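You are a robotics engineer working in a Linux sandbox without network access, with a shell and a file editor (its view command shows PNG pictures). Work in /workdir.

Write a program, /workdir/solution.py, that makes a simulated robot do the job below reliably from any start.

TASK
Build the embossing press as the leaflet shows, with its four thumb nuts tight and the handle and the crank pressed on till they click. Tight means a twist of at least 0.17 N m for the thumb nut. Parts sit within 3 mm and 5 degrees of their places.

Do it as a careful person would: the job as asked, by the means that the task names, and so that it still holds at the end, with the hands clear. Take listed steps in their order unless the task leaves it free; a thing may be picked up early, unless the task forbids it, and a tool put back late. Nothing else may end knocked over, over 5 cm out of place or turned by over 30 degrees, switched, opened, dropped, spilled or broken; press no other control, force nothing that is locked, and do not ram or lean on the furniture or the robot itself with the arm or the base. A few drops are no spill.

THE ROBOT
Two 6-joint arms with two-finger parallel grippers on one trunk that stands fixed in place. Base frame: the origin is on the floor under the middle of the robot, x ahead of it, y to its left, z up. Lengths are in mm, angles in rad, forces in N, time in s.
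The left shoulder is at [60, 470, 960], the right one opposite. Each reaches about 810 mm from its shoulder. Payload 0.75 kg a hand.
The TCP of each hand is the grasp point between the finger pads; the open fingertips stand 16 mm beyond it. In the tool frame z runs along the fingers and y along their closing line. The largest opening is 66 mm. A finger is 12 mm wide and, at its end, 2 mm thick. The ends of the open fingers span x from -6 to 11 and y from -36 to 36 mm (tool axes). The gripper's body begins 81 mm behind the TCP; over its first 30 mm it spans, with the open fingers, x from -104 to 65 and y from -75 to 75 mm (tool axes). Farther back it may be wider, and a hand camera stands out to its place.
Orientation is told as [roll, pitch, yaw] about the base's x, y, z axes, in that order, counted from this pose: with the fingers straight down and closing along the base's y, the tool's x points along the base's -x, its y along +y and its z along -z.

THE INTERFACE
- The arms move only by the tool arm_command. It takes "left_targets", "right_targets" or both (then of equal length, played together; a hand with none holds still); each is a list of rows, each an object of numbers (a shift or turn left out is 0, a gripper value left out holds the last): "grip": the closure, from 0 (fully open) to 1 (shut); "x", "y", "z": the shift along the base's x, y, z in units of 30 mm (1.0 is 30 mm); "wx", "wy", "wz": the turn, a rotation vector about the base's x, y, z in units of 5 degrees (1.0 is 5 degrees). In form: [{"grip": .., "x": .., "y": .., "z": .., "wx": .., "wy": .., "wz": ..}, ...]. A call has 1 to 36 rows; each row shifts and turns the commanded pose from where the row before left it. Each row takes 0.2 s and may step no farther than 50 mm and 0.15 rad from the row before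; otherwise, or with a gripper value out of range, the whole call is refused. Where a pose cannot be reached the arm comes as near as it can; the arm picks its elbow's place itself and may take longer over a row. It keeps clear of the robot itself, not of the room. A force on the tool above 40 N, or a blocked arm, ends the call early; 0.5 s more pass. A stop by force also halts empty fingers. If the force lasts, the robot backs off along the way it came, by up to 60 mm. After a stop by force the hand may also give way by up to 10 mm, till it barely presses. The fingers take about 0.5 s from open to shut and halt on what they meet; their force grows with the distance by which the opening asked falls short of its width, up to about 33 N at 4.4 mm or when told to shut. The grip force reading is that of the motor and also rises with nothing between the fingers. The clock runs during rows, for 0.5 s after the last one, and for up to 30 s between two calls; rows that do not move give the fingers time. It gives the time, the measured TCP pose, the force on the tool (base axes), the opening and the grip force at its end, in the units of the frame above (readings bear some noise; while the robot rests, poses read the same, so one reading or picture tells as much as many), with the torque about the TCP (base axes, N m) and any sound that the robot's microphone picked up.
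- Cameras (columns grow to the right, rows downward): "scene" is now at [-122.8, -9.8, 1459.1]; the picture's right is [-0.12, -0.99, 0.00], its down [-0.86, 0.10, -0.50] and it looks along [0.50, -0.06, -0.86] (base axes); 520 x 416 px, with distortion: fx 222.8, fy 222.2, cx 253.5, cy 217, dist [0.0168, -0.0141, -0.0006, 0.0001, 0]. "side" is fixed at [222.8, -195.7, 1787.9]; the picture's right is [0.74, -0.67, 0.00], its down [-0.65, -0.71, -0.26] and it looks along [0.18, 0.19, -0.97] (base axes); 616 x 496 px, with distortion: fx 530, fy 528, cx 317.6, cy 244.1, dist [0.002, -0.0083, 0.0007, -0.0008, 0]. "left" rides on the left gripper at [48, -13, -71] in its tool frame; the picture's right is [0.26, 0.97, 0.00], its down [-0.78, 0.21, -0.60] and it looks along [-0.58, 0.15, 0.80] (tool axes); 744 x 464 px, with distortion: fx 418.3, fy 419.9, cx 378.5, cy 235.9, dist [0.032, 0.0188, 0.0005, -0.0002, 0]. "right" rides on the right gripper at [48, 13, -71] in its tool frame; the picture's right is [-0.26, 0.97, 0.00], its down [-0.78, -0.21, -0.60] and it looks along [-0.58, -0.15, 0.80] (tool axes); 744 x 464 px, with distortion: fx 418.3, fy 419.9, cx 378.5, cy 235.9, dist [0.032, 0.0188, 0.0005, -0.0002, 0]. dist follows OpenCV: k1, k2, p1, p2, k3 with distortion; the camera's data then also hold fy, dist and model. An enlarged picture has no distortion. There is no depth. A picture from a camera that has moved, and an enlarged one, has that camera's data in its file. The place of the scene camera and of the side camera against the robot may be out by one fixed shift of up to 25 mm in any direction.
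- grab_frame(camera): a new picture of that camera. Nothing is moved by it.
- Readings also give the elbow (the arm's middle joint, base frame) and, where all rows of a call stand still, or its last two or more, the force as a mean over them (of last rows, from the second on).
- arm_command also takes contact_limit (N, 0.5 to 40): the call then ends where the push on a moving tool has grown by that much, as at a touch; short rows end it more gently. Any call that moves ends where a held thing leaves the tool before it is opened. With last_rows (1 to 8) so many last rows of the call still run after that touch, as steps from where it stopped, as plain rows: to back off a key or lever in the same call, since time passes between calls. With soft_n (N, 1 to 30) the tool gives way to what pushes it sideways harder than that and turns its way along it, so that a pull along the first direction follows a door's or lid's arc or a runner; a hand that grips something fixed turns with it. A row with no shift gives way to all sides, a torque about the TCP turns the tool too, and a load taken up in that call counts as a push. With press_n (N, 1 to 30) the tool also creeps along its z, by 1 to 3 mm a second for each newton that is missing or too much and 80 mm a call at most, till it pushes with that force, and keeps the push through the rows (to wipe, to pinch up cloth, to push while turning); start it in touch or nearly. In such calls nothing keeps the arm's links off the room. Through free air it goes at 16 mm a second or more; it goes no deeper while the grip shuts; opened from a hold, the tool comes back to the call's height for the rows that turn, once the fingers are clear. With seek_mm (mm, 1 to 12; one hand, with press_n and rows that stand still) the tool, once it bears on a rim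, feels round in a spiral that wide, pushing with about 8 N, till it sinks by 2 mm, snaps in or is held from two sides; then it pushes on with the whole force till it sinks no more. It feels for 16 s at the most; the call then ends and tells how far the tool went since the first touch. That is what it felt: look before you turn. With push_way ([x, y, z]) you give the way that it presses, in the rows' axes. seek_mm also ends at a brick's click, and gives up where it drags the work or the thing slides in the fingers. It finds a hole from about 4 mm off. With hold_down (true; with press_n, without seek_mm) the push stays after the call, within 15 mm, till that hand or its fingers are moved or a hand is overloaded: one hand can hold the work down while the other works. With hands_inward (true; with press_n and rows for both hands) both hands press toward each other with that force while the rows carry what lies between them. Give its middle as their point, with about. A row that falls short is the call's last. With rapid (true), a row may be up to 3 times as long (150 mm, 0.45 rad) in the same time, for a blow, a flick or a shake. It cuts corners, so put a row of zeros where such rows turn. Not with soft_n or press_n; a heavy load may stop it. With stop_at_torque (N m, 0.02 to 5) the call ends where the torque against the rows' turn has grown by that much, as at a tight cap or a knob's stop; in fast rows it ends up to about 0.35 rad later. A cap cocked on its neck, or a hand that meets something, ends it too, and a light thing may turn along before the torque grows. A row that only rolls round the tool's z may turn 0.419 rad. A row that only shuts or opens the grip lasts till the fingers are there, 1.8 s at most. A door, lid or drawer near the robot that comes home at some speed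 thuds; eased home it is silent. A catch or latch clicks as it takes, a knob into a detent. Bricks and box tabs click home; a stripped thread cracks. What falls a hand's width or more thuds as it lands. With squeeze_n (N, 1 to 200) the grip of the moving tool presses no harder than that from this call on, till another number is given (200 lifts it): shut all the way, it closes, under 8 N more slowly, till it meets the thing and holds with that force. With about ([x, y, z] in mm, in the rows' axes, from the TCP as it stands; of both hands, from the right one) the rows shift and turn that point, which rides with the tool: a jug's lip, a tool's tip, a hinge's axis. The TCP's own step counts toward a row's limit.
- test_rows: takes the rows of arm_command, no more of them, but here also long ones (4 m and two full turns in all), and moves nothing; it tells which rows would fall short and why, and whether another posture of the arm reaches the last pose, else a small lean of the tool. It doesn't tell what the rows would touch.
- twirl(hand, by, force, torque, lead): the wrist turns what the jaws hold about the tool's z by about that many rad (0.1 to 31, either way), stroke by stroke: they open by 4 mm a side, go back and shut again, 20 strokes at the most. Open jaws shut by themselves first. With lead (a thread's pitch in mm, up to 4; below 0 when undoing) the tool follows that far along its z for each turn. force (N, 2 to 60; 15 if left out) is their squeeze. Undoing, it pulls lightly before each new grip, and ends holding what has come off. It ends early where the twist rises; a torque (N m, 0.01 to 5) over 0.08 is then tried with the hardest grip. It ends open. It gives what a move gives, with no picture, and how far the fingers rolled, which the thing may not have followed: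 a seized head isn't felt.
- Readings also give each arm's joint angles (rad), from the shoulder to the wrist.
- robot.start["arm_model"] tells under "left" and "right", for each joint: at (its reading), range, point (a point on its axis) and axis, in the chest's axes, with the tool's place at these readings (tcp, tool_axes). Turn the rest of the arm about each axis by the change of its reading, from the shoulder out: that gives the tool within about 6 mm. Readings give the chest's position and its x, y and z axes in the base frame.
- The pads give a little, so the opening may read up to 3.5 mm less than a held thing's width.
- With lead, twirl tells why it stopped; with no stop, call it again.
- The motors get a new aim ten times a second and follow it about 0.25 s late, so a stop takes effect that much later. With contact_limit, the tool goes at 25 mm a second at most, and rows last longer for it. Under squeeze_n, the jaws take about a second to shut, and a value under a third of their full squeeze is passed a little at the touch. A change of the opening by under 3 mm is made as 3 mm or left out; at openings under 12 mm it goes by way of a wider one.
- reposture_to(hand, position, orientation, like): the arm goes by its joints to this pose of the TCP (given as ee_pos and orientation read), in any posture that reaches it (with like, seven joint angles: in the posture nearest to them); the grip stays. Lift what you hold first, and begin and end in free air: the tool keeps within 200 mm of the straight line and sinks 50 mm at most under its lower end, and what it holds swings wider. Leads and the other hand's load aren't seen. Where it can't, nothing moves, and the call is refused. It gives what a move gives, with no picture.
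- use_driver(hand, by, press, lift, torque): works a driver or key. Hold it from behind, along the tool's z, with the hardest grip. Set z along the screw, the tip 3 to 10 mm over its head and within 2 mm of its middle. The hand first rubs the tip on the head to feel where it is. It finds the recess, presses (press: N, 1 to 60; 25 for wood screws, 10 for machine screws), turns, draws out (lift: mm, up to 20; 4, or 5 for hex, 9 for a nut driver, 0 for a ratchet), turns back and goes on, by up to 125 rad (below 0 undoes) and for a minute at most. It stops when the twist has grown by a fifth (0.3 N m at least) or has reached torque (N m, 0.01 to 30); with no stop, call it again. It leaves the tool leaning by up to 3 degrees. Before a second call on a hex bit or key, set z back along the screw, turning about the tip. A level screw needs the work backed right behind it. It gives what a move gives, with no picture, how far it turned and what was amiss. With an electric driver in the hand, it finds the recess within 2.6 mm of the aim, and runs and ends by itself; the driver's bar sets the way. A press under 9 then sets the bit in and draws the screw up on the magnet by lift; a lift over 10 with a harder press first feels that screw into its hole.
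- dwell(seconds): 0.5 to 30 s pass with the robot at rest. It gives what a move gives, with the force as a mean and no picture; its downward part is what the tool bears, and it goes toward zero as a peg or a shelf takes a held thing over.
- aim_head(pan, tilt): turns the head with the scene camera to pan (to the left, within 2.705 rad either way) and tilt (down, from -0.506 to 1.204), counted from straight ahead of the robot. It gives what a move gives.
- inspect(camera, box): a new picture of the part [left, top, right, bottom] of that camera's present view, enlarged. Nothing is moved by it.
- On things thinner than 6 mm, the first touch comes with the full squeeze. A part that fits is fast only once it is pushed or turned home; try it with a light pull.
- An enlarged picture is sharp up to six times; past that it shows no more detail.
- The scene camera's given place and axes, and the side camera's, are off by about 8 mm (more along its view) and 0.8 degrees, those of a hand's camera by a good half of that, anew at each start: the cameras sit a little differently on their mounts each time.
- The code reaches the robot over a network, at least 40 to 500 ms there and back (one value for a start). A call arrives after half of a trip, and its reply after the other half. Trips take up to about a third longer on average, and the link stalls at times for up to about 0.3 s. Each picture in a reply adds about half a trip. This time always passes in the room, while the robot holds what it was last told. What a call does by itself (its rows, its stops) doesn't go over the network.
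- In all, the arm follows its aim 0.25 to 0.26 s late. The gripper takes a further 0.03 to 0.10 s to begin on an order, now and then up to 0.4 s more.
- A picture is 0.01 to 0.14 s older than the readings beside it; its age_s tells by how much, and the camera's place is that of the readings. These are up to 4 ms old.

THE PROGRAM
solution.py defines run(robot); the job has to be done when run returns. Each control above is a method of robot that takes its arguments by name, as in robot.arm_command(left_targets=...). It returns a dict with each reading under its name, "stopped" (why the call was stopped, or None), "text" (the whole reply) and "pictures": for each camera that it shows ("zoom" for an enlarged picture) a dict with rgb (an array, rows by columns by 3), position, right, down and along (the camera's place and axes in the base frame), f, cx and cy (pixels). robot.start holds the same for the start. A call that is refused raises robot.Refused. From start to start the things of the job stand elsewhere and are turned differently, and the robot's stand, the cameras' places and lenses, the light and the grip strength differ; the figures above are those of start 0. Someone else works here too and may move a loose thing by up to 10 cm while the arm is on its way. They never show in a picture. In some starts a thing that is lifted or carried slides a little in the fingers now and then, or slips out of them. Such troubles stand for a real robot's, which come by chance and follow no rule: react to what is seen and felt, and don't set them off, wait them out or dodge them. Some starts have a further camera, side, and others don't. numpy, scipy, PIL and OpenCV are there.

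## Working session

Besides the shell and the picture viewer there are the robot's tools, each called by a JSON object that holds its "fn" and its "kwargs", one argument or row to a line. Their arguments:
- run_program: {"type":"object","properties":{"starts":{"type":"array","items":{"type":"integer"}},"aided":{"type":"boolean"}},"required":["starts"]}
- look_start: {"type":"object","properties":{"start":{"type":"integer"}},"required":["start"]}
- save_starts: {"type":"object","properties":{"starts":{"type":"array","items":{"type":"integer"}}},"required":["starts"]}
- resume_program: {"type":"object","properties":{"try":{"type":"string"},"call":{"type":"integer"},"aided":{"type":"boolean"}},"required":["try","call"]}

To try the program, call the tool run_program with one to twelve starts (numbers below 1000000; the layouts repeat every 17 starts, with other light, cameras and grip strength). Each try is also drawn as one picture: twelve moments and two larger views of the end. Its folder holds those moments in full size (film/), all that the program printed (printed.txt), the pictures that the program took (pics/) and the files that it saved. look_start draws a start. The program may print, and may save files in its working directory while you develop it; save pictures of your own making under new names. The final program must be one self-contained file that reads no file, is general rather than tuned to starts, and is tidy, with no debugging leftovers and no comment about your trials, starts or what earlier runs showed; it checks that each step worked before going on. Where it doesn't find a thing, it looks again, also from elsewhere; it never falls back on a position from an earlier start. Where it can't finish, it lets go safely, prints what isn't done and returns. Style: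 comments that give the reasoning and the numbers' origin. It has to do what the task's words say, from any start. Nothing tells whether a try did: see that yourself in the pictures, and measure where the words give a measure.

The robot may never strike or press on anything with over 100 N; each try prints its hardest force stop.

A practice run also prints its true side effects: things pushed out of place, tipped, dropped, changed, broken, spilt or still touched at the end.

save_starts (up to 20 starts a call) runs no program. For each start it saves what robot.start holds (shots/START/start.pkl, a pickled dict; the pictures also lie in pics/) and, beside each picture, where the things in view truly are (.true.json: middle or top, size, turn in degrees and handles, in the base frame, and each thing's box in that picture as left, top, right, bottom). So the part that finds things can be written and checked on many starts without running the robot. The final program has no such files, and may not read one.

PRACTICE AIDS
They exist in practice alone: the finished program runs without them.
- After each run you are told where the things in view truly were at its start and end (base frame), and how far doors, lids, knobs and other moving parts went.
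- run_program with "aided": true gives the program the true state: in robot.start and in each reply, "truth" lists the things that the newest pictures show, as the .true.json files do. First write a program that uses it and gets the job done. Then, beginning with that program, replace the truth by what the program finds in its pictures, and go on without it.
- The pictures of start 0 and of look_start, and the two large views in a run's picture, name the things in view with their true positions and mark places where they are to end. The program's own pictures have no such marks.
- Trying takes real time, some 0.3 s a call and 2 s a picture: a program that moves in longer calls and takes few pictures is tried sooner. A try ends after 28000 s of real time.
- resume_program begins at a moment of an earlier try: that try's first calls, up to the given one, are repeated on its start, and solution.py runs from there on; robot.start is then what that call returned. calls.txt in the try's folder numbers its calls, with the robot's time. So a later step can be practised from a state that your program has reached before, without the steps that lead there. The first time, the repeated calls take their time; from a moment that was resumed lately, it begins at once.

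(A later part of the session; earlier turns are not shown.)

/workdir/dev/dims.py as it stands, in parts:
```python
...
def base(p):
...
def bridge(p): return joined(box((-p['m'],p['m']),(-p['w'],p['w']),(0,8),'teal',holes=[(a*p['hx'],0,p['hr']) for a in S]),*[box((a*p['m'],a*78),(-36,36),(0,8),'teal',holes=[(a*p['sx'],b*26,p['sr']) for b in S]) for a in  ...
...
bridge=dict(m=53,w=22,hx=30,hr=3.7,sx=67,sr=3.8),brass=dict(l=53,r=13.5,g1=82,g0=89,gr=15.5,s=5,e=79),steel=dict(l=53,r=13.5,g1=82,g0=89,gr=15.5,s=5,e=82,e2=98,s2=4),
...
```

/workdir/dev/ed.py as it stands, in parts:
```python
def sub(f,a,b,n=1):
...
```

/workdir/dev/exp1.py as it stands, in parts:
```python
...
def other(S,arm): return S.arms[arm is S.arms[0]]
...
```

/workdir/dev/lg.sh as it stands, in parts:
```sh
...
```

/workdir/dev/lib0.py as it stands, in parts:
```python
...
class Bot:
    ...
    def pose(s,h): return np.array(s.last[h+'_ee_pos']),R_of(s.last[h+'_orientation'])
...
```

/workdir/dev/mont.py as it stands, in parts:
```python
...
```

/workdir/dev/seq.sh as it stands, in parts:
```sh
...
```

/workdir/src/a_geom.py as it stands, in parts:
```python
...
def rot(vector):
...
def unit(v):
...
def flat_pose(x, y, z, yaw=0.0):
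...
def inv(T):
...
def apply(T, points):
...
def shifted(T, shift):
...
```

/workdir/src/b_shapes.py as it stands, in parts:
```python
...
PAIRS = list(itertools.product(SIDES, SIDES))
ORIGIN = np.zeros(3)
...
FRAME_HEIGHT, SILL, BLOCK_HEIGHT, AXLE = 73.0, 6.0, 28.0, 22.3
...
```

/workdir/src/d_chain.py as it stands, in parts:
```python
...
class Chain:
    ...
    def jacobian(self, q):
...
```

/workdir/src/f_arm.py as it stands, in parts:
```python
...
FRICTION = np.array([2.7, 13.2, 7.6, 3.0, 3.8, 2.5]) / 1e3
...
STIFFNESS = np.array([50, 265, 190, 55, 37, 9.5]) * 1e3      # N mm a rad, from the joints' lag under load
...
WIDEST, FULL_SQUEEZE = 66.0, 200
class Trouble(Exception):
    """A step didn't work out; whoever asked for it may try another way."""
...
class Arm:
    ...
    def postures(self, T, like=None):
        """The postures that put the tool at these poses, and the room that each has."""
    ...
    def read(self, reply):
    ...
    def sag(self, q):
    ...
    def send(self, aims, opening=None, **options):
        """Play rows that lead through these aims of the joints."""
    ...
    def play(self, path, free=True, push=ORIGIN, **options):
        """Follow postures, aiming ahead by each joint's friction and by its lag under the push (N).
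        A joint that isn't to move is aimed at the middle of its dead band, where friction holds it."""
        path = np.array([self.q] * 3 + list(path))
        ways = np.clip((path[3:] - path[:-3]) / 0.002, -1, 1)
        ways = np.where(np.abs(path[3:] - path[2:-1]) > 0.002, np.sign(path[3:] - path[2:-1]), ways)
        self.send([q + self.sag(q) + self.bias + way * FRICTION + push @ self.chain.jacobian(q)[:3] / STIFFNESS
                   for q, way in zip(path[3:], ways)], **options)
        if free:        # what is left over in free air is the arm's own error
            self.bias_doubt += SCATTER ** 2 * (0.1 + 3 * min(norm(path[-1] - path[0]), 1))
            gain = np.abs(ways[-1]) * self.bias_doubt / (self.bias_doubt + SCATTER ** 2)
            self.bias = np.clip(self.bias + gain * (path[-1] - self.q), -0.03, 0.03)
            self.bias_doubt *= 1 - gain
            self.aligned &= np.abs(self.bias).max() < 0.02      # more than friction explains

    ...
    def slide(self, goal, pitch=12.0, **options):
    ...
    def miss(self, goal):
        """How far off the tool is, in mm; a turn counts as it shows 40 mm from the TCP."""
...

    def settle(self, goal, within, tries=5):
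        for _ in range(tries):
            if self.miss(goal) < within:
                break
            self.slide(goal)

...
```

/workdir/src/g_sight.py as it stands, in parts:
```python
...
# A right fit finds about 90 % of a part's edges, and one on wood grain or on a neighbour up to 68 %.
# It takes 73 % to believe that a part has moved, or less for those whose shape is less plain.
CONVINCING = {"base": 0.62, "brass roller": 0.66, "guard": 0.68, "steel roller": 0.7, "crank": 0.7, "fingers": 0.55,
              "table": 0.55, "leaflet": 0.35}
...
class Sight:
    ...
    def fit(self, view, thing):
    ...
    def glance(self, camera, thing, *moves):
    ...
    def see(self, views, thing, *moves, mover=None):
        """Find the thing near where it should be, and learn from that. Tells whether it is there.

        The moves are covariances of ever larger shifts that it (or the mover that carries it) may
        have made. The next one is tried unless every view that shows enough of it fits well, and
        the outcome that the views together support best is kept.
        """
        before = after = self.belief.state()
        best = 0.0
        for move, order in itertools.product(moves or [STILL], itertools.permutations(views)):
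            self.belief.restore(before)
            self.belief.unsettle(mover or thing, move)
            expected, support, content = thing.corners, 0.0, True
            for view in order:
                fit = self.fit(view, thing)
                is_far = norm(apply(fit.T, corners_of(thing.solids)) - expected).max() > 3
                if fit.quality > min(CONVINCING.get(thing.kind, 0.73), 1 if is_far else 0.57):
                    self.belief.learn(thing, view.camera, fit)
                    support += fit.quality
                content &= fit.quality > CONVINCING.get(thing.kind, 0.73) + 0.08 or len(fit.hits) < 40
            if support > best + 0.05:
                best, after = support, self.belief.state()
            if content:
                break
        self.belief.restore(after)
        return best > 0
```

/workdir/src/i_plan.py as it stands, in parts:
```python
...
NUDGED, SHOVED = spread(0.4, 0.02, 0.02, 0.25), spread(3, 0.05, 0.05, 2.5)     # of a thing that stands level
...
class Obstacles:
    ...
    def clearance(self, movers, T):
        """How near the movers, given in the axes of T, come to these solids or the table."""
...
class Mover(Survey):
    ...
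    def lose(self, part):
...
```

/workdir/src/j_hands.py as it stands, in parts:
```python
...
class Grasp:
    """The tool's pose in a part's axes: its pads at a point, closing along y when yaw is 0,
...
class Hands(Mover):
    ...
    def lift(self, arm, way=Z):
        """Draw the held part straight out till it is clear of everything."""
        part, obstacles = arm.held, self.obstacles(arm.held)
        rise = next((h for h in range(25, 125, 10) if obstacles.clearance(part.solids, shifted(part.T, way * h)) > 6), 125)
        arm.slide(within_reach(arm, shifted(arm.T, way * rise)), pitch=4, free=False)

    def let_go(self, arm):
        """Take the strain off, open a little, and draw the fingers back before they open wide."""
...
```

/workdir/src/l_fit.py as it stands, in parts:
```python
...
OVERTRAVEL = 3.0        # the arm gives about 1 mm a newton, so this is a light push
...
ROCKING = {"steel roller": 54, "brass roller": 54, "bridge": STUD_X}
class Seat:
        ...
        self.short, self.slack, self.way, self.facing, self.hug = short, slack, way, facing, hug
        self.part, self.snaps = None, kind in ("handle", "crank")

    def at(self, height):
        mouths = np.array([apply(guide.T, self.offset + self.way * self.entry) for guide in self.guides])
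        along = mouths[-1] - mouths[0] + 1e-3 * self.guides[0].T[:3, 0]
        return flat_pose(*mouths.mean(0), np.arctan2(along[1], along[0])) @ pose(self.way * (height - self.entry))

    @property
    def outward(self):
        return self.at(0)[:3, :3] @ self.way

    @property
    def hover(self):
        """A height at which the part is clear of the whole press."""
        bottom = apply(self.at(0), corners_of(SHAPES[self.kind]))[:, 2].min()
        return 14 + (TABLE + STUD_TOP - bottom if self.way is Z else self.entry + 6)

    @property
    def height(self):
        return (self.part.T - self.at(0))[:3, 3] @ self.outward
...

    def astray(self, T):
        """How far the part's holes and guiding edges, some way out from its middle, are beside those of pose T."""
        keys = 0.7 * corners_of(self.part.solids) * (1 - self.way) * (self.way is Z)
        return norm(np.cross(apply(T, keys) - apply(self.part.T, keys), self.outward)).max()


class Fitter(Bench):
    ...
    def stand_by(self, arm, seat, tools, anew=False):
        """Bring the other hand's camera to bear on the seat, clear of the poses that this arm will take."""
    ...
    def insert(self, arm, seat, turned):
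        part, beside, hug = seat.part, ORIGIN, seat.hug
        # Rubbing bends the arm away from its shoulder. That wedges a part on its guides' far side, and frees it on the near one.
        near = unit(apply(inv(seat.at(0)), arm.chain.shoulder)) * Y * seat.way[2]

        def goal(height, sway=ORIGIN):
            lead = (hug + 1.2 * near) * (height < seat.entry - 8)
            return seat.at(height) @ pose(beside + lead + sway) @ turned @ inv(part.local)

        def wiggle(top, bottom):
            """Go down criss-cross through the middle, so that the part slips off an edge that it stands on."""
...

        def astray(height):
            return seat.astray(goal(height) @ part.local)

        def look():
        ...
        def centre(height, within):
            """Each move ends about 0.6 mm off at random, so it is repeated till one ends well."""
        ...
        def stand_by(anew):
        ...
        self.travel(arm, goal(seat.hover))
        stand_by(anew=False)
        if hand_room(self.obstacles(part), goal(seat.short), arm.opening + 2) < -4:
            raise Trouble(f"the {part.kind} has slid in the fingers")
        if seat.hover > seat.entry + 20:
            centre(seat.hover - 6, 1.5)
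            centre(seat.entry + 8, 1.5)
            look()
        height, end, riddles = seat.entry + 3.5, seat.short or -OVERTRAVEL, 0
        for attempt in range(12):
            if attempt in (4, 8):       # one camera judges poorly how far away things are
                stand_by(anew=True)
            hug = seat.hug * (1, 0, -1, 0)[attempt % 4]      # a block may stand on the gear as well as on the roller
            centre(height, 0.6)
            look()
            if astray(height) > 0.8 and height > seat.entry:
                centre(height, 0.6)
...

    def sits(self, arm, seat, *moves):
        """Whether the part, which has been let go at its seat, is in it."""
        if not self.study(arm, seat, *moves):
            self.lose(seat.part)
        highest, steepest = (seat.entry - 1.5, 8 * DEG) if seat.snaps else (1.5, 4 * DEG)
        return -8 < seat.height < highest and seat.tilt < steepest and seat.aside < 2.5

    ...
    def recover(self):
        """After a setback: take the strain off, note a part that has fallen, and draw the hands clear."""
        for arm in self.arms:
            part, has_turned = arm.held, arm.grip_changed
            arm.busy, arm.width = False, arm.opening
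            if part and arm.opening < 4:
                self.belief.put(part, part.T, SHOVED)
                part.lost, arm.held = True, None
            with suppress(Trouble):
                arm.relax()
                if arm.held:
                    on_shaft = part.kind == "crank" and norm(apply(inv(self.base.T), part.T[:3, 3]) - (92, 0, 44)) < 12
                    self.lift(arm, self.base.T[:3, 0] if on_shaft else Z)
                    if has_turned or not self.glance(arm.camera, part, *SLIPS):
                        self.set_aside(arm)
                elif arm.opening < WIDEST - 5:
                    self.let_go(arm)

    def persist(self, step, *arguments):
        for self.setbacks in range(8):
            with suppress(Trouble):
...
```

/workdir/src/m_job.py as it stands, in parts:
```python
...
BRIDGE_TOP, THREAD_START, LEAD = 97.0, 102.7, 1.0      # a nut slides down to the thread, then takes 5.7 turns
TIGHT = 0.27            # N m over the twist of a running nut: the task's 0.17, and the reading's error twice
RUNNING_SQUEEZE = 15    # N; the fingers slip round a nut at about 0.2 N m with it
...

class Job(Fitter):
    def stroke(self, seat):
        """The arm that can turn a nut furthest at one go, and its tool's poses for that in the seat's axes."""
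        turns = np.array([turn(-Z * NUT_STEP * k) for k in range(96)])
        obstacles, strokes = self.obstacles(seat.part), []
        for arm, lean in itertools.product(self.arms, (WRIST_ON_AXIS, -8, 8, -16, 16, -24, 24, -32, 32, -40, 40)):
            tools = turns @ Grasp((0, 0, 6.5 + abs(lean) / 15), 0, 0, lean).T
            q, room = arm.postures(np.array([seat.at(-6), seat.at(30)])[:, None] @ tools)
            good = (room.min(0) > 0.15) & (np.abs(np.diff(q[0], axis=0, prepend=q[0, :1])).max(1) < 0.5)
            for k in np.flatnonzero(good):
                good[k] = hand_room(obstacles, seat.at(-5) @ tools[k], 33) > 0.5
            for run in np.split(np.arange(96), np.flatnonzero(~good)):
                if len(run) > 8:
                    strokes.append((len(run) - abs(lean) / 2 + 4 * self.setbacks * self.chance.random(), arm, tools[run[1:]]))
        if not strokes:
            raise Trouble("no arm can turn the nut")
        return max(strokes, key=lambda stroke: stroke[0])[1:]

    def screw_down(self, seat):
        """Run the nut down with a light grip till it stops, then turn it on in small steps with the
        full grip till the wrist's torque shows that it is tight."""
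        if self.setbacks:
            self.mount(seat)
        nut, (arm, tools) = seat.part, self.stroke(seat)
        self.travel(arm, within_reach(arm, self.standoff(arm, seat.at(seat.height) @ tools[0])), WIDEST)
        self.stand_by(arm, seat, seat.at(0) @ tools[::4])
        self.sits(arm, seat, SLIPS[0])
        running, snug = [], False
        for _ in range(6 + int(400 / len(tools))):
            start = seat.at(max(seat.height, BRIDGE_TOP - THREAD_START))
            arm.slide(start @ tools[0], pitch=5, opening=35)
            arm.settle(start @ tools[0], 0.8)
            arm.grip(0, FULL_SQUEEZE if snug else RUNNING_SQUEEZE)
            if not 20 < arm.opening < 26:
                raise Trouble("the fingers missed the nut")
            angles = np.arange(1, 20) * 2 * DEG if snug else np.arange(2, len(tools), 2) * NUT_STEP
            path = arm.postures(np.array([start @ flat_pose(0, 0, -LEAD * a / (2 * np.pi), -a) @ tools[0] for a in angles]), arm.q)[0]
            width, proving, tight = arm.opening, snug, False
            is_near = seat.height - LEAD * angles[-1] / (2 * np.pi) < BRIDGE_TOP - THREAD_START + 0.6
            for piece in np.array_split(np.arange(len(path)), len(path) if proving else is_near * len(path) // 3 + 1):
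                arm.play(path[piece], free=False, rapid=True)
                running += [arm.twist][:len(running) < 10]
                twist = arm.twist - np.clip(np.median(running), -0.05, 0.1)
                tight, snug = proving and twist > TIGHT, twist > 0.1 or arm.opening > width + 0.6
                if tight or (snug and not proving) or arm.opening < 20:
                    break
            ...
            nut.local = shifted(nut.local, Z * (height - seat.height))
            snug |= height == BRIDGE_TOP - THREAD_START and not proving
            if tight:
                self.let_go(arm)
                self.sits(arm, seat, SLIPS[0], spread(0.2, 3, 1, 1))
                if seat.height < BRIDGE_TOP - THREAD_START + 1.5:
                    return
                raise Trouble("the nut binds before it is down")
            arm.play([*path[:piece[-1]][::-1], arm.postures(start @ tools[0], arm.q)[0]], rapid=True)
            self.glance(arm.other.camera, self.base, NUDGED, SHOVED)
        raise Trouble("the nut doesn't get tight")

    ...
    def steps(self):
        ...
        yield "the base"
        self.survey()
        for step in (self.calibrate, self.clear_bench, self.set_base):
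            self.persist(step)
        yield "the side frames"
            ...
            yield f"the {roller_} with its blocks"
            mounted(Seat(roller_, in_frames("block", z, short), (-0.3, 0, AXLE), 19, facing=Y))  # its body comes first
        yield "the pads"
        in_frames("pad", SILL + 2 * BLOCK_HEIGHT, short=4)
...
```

```bash
cd /workdir && dev/seq.sh 046 'roller|guard|pad|frame|bridge|plate|crank|handle' 7 300 | cut -c1-330; dev/lg.sh 046_start23 1 345 387 30 | grep -v " fit " | cut -c1-150
```

```text
s18 step10 [545 right8 -.8,-.4,-.2|26 1.1,.4,-.3|20 -2.1,.4,-.0|19 -2.3,.3,-.2|19 .5,-.0,-.0|22 -1.2,-.0,-.3|19 -1.2,-.1,-.4|19 .9,.1,-.1|23 -.9,-.6,.1|16 -.9,-.6,.1|16 -2.3,.8,.1|24 1.3,.1,-.3|7 .7,-.5,-.3|-0
s18 step13 [736 left31 -1.1,.2,.3|20 .2,-.5,.0|12 -.2,1.6,.1|7 -.3,.5,.1|10 -.0,1.6,.3|7 -.2,.2,-.1|10 -.2,.7,-.1|7 .0,.3,.1|10 -.1,1.2,.0|7 -.1,-.3,.0|8 -.4,-.8,.2|9 -.4,.2,.1|7 -.7,-.2,-.2|11 -.3,-.3,-.5|7 -.3,-.7,-.2|10 -.6,.1,-.1|7 -1.0,2.0,.2|12 -.6 !
s18 step13 [913 left30 1.5,.4,-.1|19 -.4,.0,.2|11 -.3,1.7,.1|3 .1,.5,-.0|7 -.5,.9,.1|3 -.1,.6,-.0|5 -.3,1.9,.1|4
s18 step16 [1043 right0 -.7,.3,.0|27 -.0,-.6,.2|19 -.0,-.7,.2|19 .6,.2,-.1|21 -2.2,.4,-.2|21 -2.2,.4,-.2|21 .7,.3,-.0|25 -1.2,.2,-.0|22 -1.2,.2,-.0|22 -.1,.3,.1|27 -.2,-.5,.0|16 -.7,-.3,.1|1
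s19 step3 [104 left8 -.6,-.3,.0|97 -.3,.9,-.1|93 -.1,.3,.0|96 .4,1.6,.2|94 .1,.5,-.2|99 .1,.5,.0|0
s19 step7 [284 right0 1.2,-.9,.0|28 .8,-.0,.2|22 -1.9,-.6,.0|17 -2.1,-.7,.0|17 -.2,-.3,-.0|21 -1.3,-.9,-.3|14 -4.0,-.7,-.1|14 .3,-.1,.3|18 1.4,.5,-.2|-1
s20 step16 [636 right0 -.6,.5,-.2|24 -.9,.0,.0|18 -.9,.0,-.0|18 -.3,-.1,.2|22 .9,.1,-.1|12 .6,.1,-.1|0
s21 step11 [556 left1 -3.5,1.2,-.1|18 -.7,1.2,.1|14 .5,.7,-.1|8 .2,.2,.2|11 .3,.6,.0|8 .3,.1,.0|12 .4,.6,.0|8 -.6,-.4,.1|9 -2.0,3.5,.1|11 -2.5,4.3,.2|15 -.3,.6,-.1|16 -.1,.4,.2|8 -.2,.1,-.0|13 -.2,.5,.1|8 .5,-1.1,.1|11 .4,-.4,-.1|8 .7,1.1,.3|14 1.7,3.6,.1|1 !
s22 step16 [703 right0 .0,-.5,-.1|22 -1.2,-.3,.3|19 -1.3,-.3,.3|18 .5,.1,-.1|22 .3,-.0,-.0|15 .1,-.2,.3|1
s22 step25 [1320 right37 16.9,.5,-.5|-0 10.9,2.5,-1.6|-3 13.8,-.1,-.3|1 11.1,2.7,-.9|-3 14.5,.0,-.6|-0 11.0,.8,-.1|-2 15.4,.1,-.5|-0 -.6,-.1,-.0|-1
s23 step7 [281 right0 -1.2,-.5,-.1|26 -.2,-.6,.0|21 -1.9,.6,.1|19 -1.9,.6,.1|19 -.5,.9,.1|22 -.1,.1,-.2|17 -.1,.2,-.2|17 .6,.3,.0|20 -.3,1.2,.0|17 -.2,1.3,-.0|17 -.7,-.3,-.0|21 -1.8,1.2,-.2|17 -1.8,1.2,-.2|17 -1.1,1.4,.0|22 .5,.1,.3|19 -3.5,-.1,-.2|17 -3.5,-.2,-0 !
s23 step7 [416 right0 .2,-.5,.2|27 -1.0,-.0,-.1|22 -1.5,.3,.0|19 -1.5,.3,.1|19 -.6,.5,-.3|22 -.5,-.8,.4|17 -.6,-.8,.4|17 -.5,-.2,-.0|21 -.5,.1,-.0|15 .3,.0,.0|0
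s23 step15 [768 right17 1.3,1.0,.3|20 .2,-.1,.1|14 -2.5,.1,.2|12 -1.0,-.1,.1|15 -2.1,-1.1,-.1|12 -.3,.3,-.0|18 .9,.2,.2|2
s28 step7 [386 right7 -.0,-.5,.1|29 -.2,.9,.0|22 -1.0,.4,-.0|17 -1.1,.4,-.0|17 -.5,1.7,.0|23 -.0,.2,-.2|10 1.4,-.4,-.1|-0
s31 step13 [550 left1 -1.2,-6.2,-.3|19 .0,-.7,.1|13 -.2,.1,-.1|8 .5,.6,.4|11 .8,4.0,.2|12 -.6,-.9,-.1|14 .4,.1,.1|11 .8,-.1,.1|14 -.4,-1.6,-.1|-1
s32 step3 [133 left1 -.6,-2.2,-.0|96 .2,2.9,-.0|94 .1,.1,.1|95 .7,1.3,-.0|72 .4,-.6,-.3|75 .1,.2,.3|0
s32 step7 [333 right61 -1.7,-.3,-.1|27 .5,-.4,-.2|20 -2.1,-.1,.3|17 -2.1,-.1,.3|17 .8,.0,.2|19 -2.0,.1,.1|17 -2.0,.1,.2|17 .3,-.6,.1|19 -2.0,.6,.3|17 -2.0,.6,.4|17 -.3,.1,.2|22 -1.6,-.1,.2|16 -1.6,-.1,.2|16 -1.0,-.0,.3|19 .5,-.4,.1|19 -.9,.2,-.0|16 -.8,.2,-.1
s32 step14 [701 right17 .8,-1.0,.3|18 -.5,-.6,-.2|14 -2.2,.6,.1|12 -.5,.6,-.0|15 -2.6,-.6,-.3|12 -.8,.1,.4|17 -.3,-.7,-.2|4
s33 step3 [132 left15 .5,1.0,-.0|94 .4,1.9,.1|94 .7,-1.0,-.1|91 -.0,1.6,.3|97 .1,-1.0,.1|100 -.2,.1,-.3|-0
s33 step4 [234 left38 -.1,.2,.2|100 .7,.4,-.1|23 -.3,-.8,.2|26 1.1,.2,-.2|4 -.2,-.8,-.1|6 -.2,-.3,-.1|2
#### 046_start23
[347 532s] study True rel [-1.8 1.2 16.6] h 16.6 tilt 0.7 yaw -0.2 F[-1 -2 0] w26.4
[349 532s] study True rel [-1.8 1.2 16.6] h 16.6 tilt 0.8 yaw -0.2 F[-1 -2 0] w26.4
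[354 546s] study True rel [-1.1 1.4 22.3] h 22.3 tilt 1.1 yaw 0.0 F[6 7 -4] w26.4
[360 556s] study True rel [0.5 0.1 19.1] h 19.1 tilt 0.2 yaw 0.3 F[2 3 -3] w26.4
[363 564s] study True rel [-3.5 -0.1 17.4] h 17.5 tilt 1.0 yaw -0.2 F[-7 -8 1] w26.4
[365 564s] study True rel [-3.5 -0.2 17.4] h 17.4 tilt 1.1 yaw -0.2 F[-7 -8 1] w26.4
[374 582s] study True rel [-0.8 0.7 21.3] h 21.3 tilt 0.0 yaw -0.1 F[4 7 -3] w26.4
[383 596s] study True rel [0.4 -0.1 13.9] h 13.9 tilt 5.2 yaw 0.0 F[-4 -6 -3] w26.4 SLID [0.7 0.2 -0.4 -1.2 -5.3 -0.1]
[386 606s] study True rel [-1.5 0.2 10.6] h 10.6 tilt 8.4 yaw 0.6 F[-6 -9 4] w26.4 SLID [0.9 -0.2 0.5 -11.9 -12.6 -1.9]
[387 613s] !! the right arm doesn't reach @ mount>insert>centre>slide
```

```bash
cd /workdir && a=runs/046_start18/o; ls $a | awk -F'[lrs]_' '$1>=740 && $1<=775' | grep guard | tr '\n' ' '; dev/lg.sh 046_start18 3 726 762 60 | grep -v " fit " | cut -c1-170 | grep -v free; f=($(ls $a/*guard* | awk -F'/' '{split($NF,x,/[lrs]_/); if (x[1]>=752 && x[1]<=775) print}')); python dev/mont.py v/a.png 2 0.9 ${f[@]:0:2}
```

```text
0740l_guard7.jpg 0740r_guard7.jpg 0745l_guard7.jpg 0745r_guard7.jpg 0750l_guard7.jpg 0750r_guard7.jpg 0754l_guard7.jpg 0754r_guard7.jpg 0758l_guard7.jpg 0758r_guard7.jpg 0762l_guard7.jpg 0762r_guard7.jpg 0767l_guard7.jpg 0767r_guard7.jpg 0770l_guard7.jpg 0770r_guard7.jpg 0775l_guard7.jpg 0775r_guard7.jpg #### 046_start18
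[734 1042s] shut want 17.0 F[-5 4 1] w15.9 miss [0.5 0.6 0.2 0.3 -0.2 0.1]
[735 1044s] mv l 7 [-1.6 0.8 -5.9 0.1 0.5 0.2] F[1 -0 -3] w15.9 tw -0.05
[736 1044s] insert left lean 31
[740 1053s] study True rel [2.9 0.7 107] h 107.0 tilt 0.2 yaw -0.3 F[4 -3 0] w15.9
[745 1060s] study True rel [-1.1 0.2 20.3] h 20.3 tilt 0.1 yaw 0.3 F[-5 5 -0] w15.9
[750 1064s] study True rel [0.2 -0.5 12.1] h 12.1 tilt 0.2 yaw 0.0 F[4 -4 0] w15.9
[751 1067s] mv l 3 [0.3 0.1 2.4 -0.2 -0.3 -0] F[-4 4 4] w15.9 tw 0.03
[752 1068s] mv l 5 [2.3 -1.7 10.1 -0.6 -0.6 -0.2] F[-5 5 13] w15.9 tw 0.03
[754 1068s] study True rel [-0.2 1.6 7.3] h 7.3 tilt 0.7 yaw 0.1 F[-5 5 13] w15.9
[755 1070s] mv l 2 [-0.7 0.6 -2.9 0.2 0.3 -0] F[0 -1 -3] w15.9 tw 0.01
[758 1071s] study True rel [-0.3 0.5 9.8] h 9.8 tilt 0.1 yaw 0.1 F[-1 2 -3] w15.9
[759 1077s] mv l 19 [1.1 -0.6 4.3 -0.2 -0.2 0.1] F[-1 1 2] w15.9 tw 0.01
[760 1078s] mv l 3 [1.9 -1.3 5.1 -0.6 -0.4 0.1] F[3 -2 7] w15.9 tw -0.04
[762 1078s] study True rel [-0 1.6 7.2] h 7.2 tilt 0.7 yaw 0.3 F[3 -2 7] w15.9
(416, 1340, 3)
```

View /workdir/v/a.png

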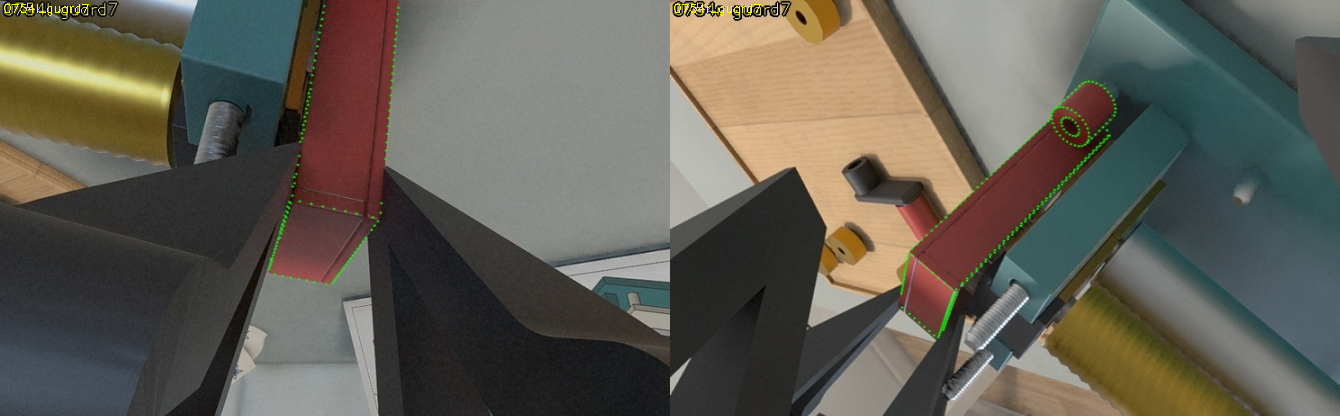

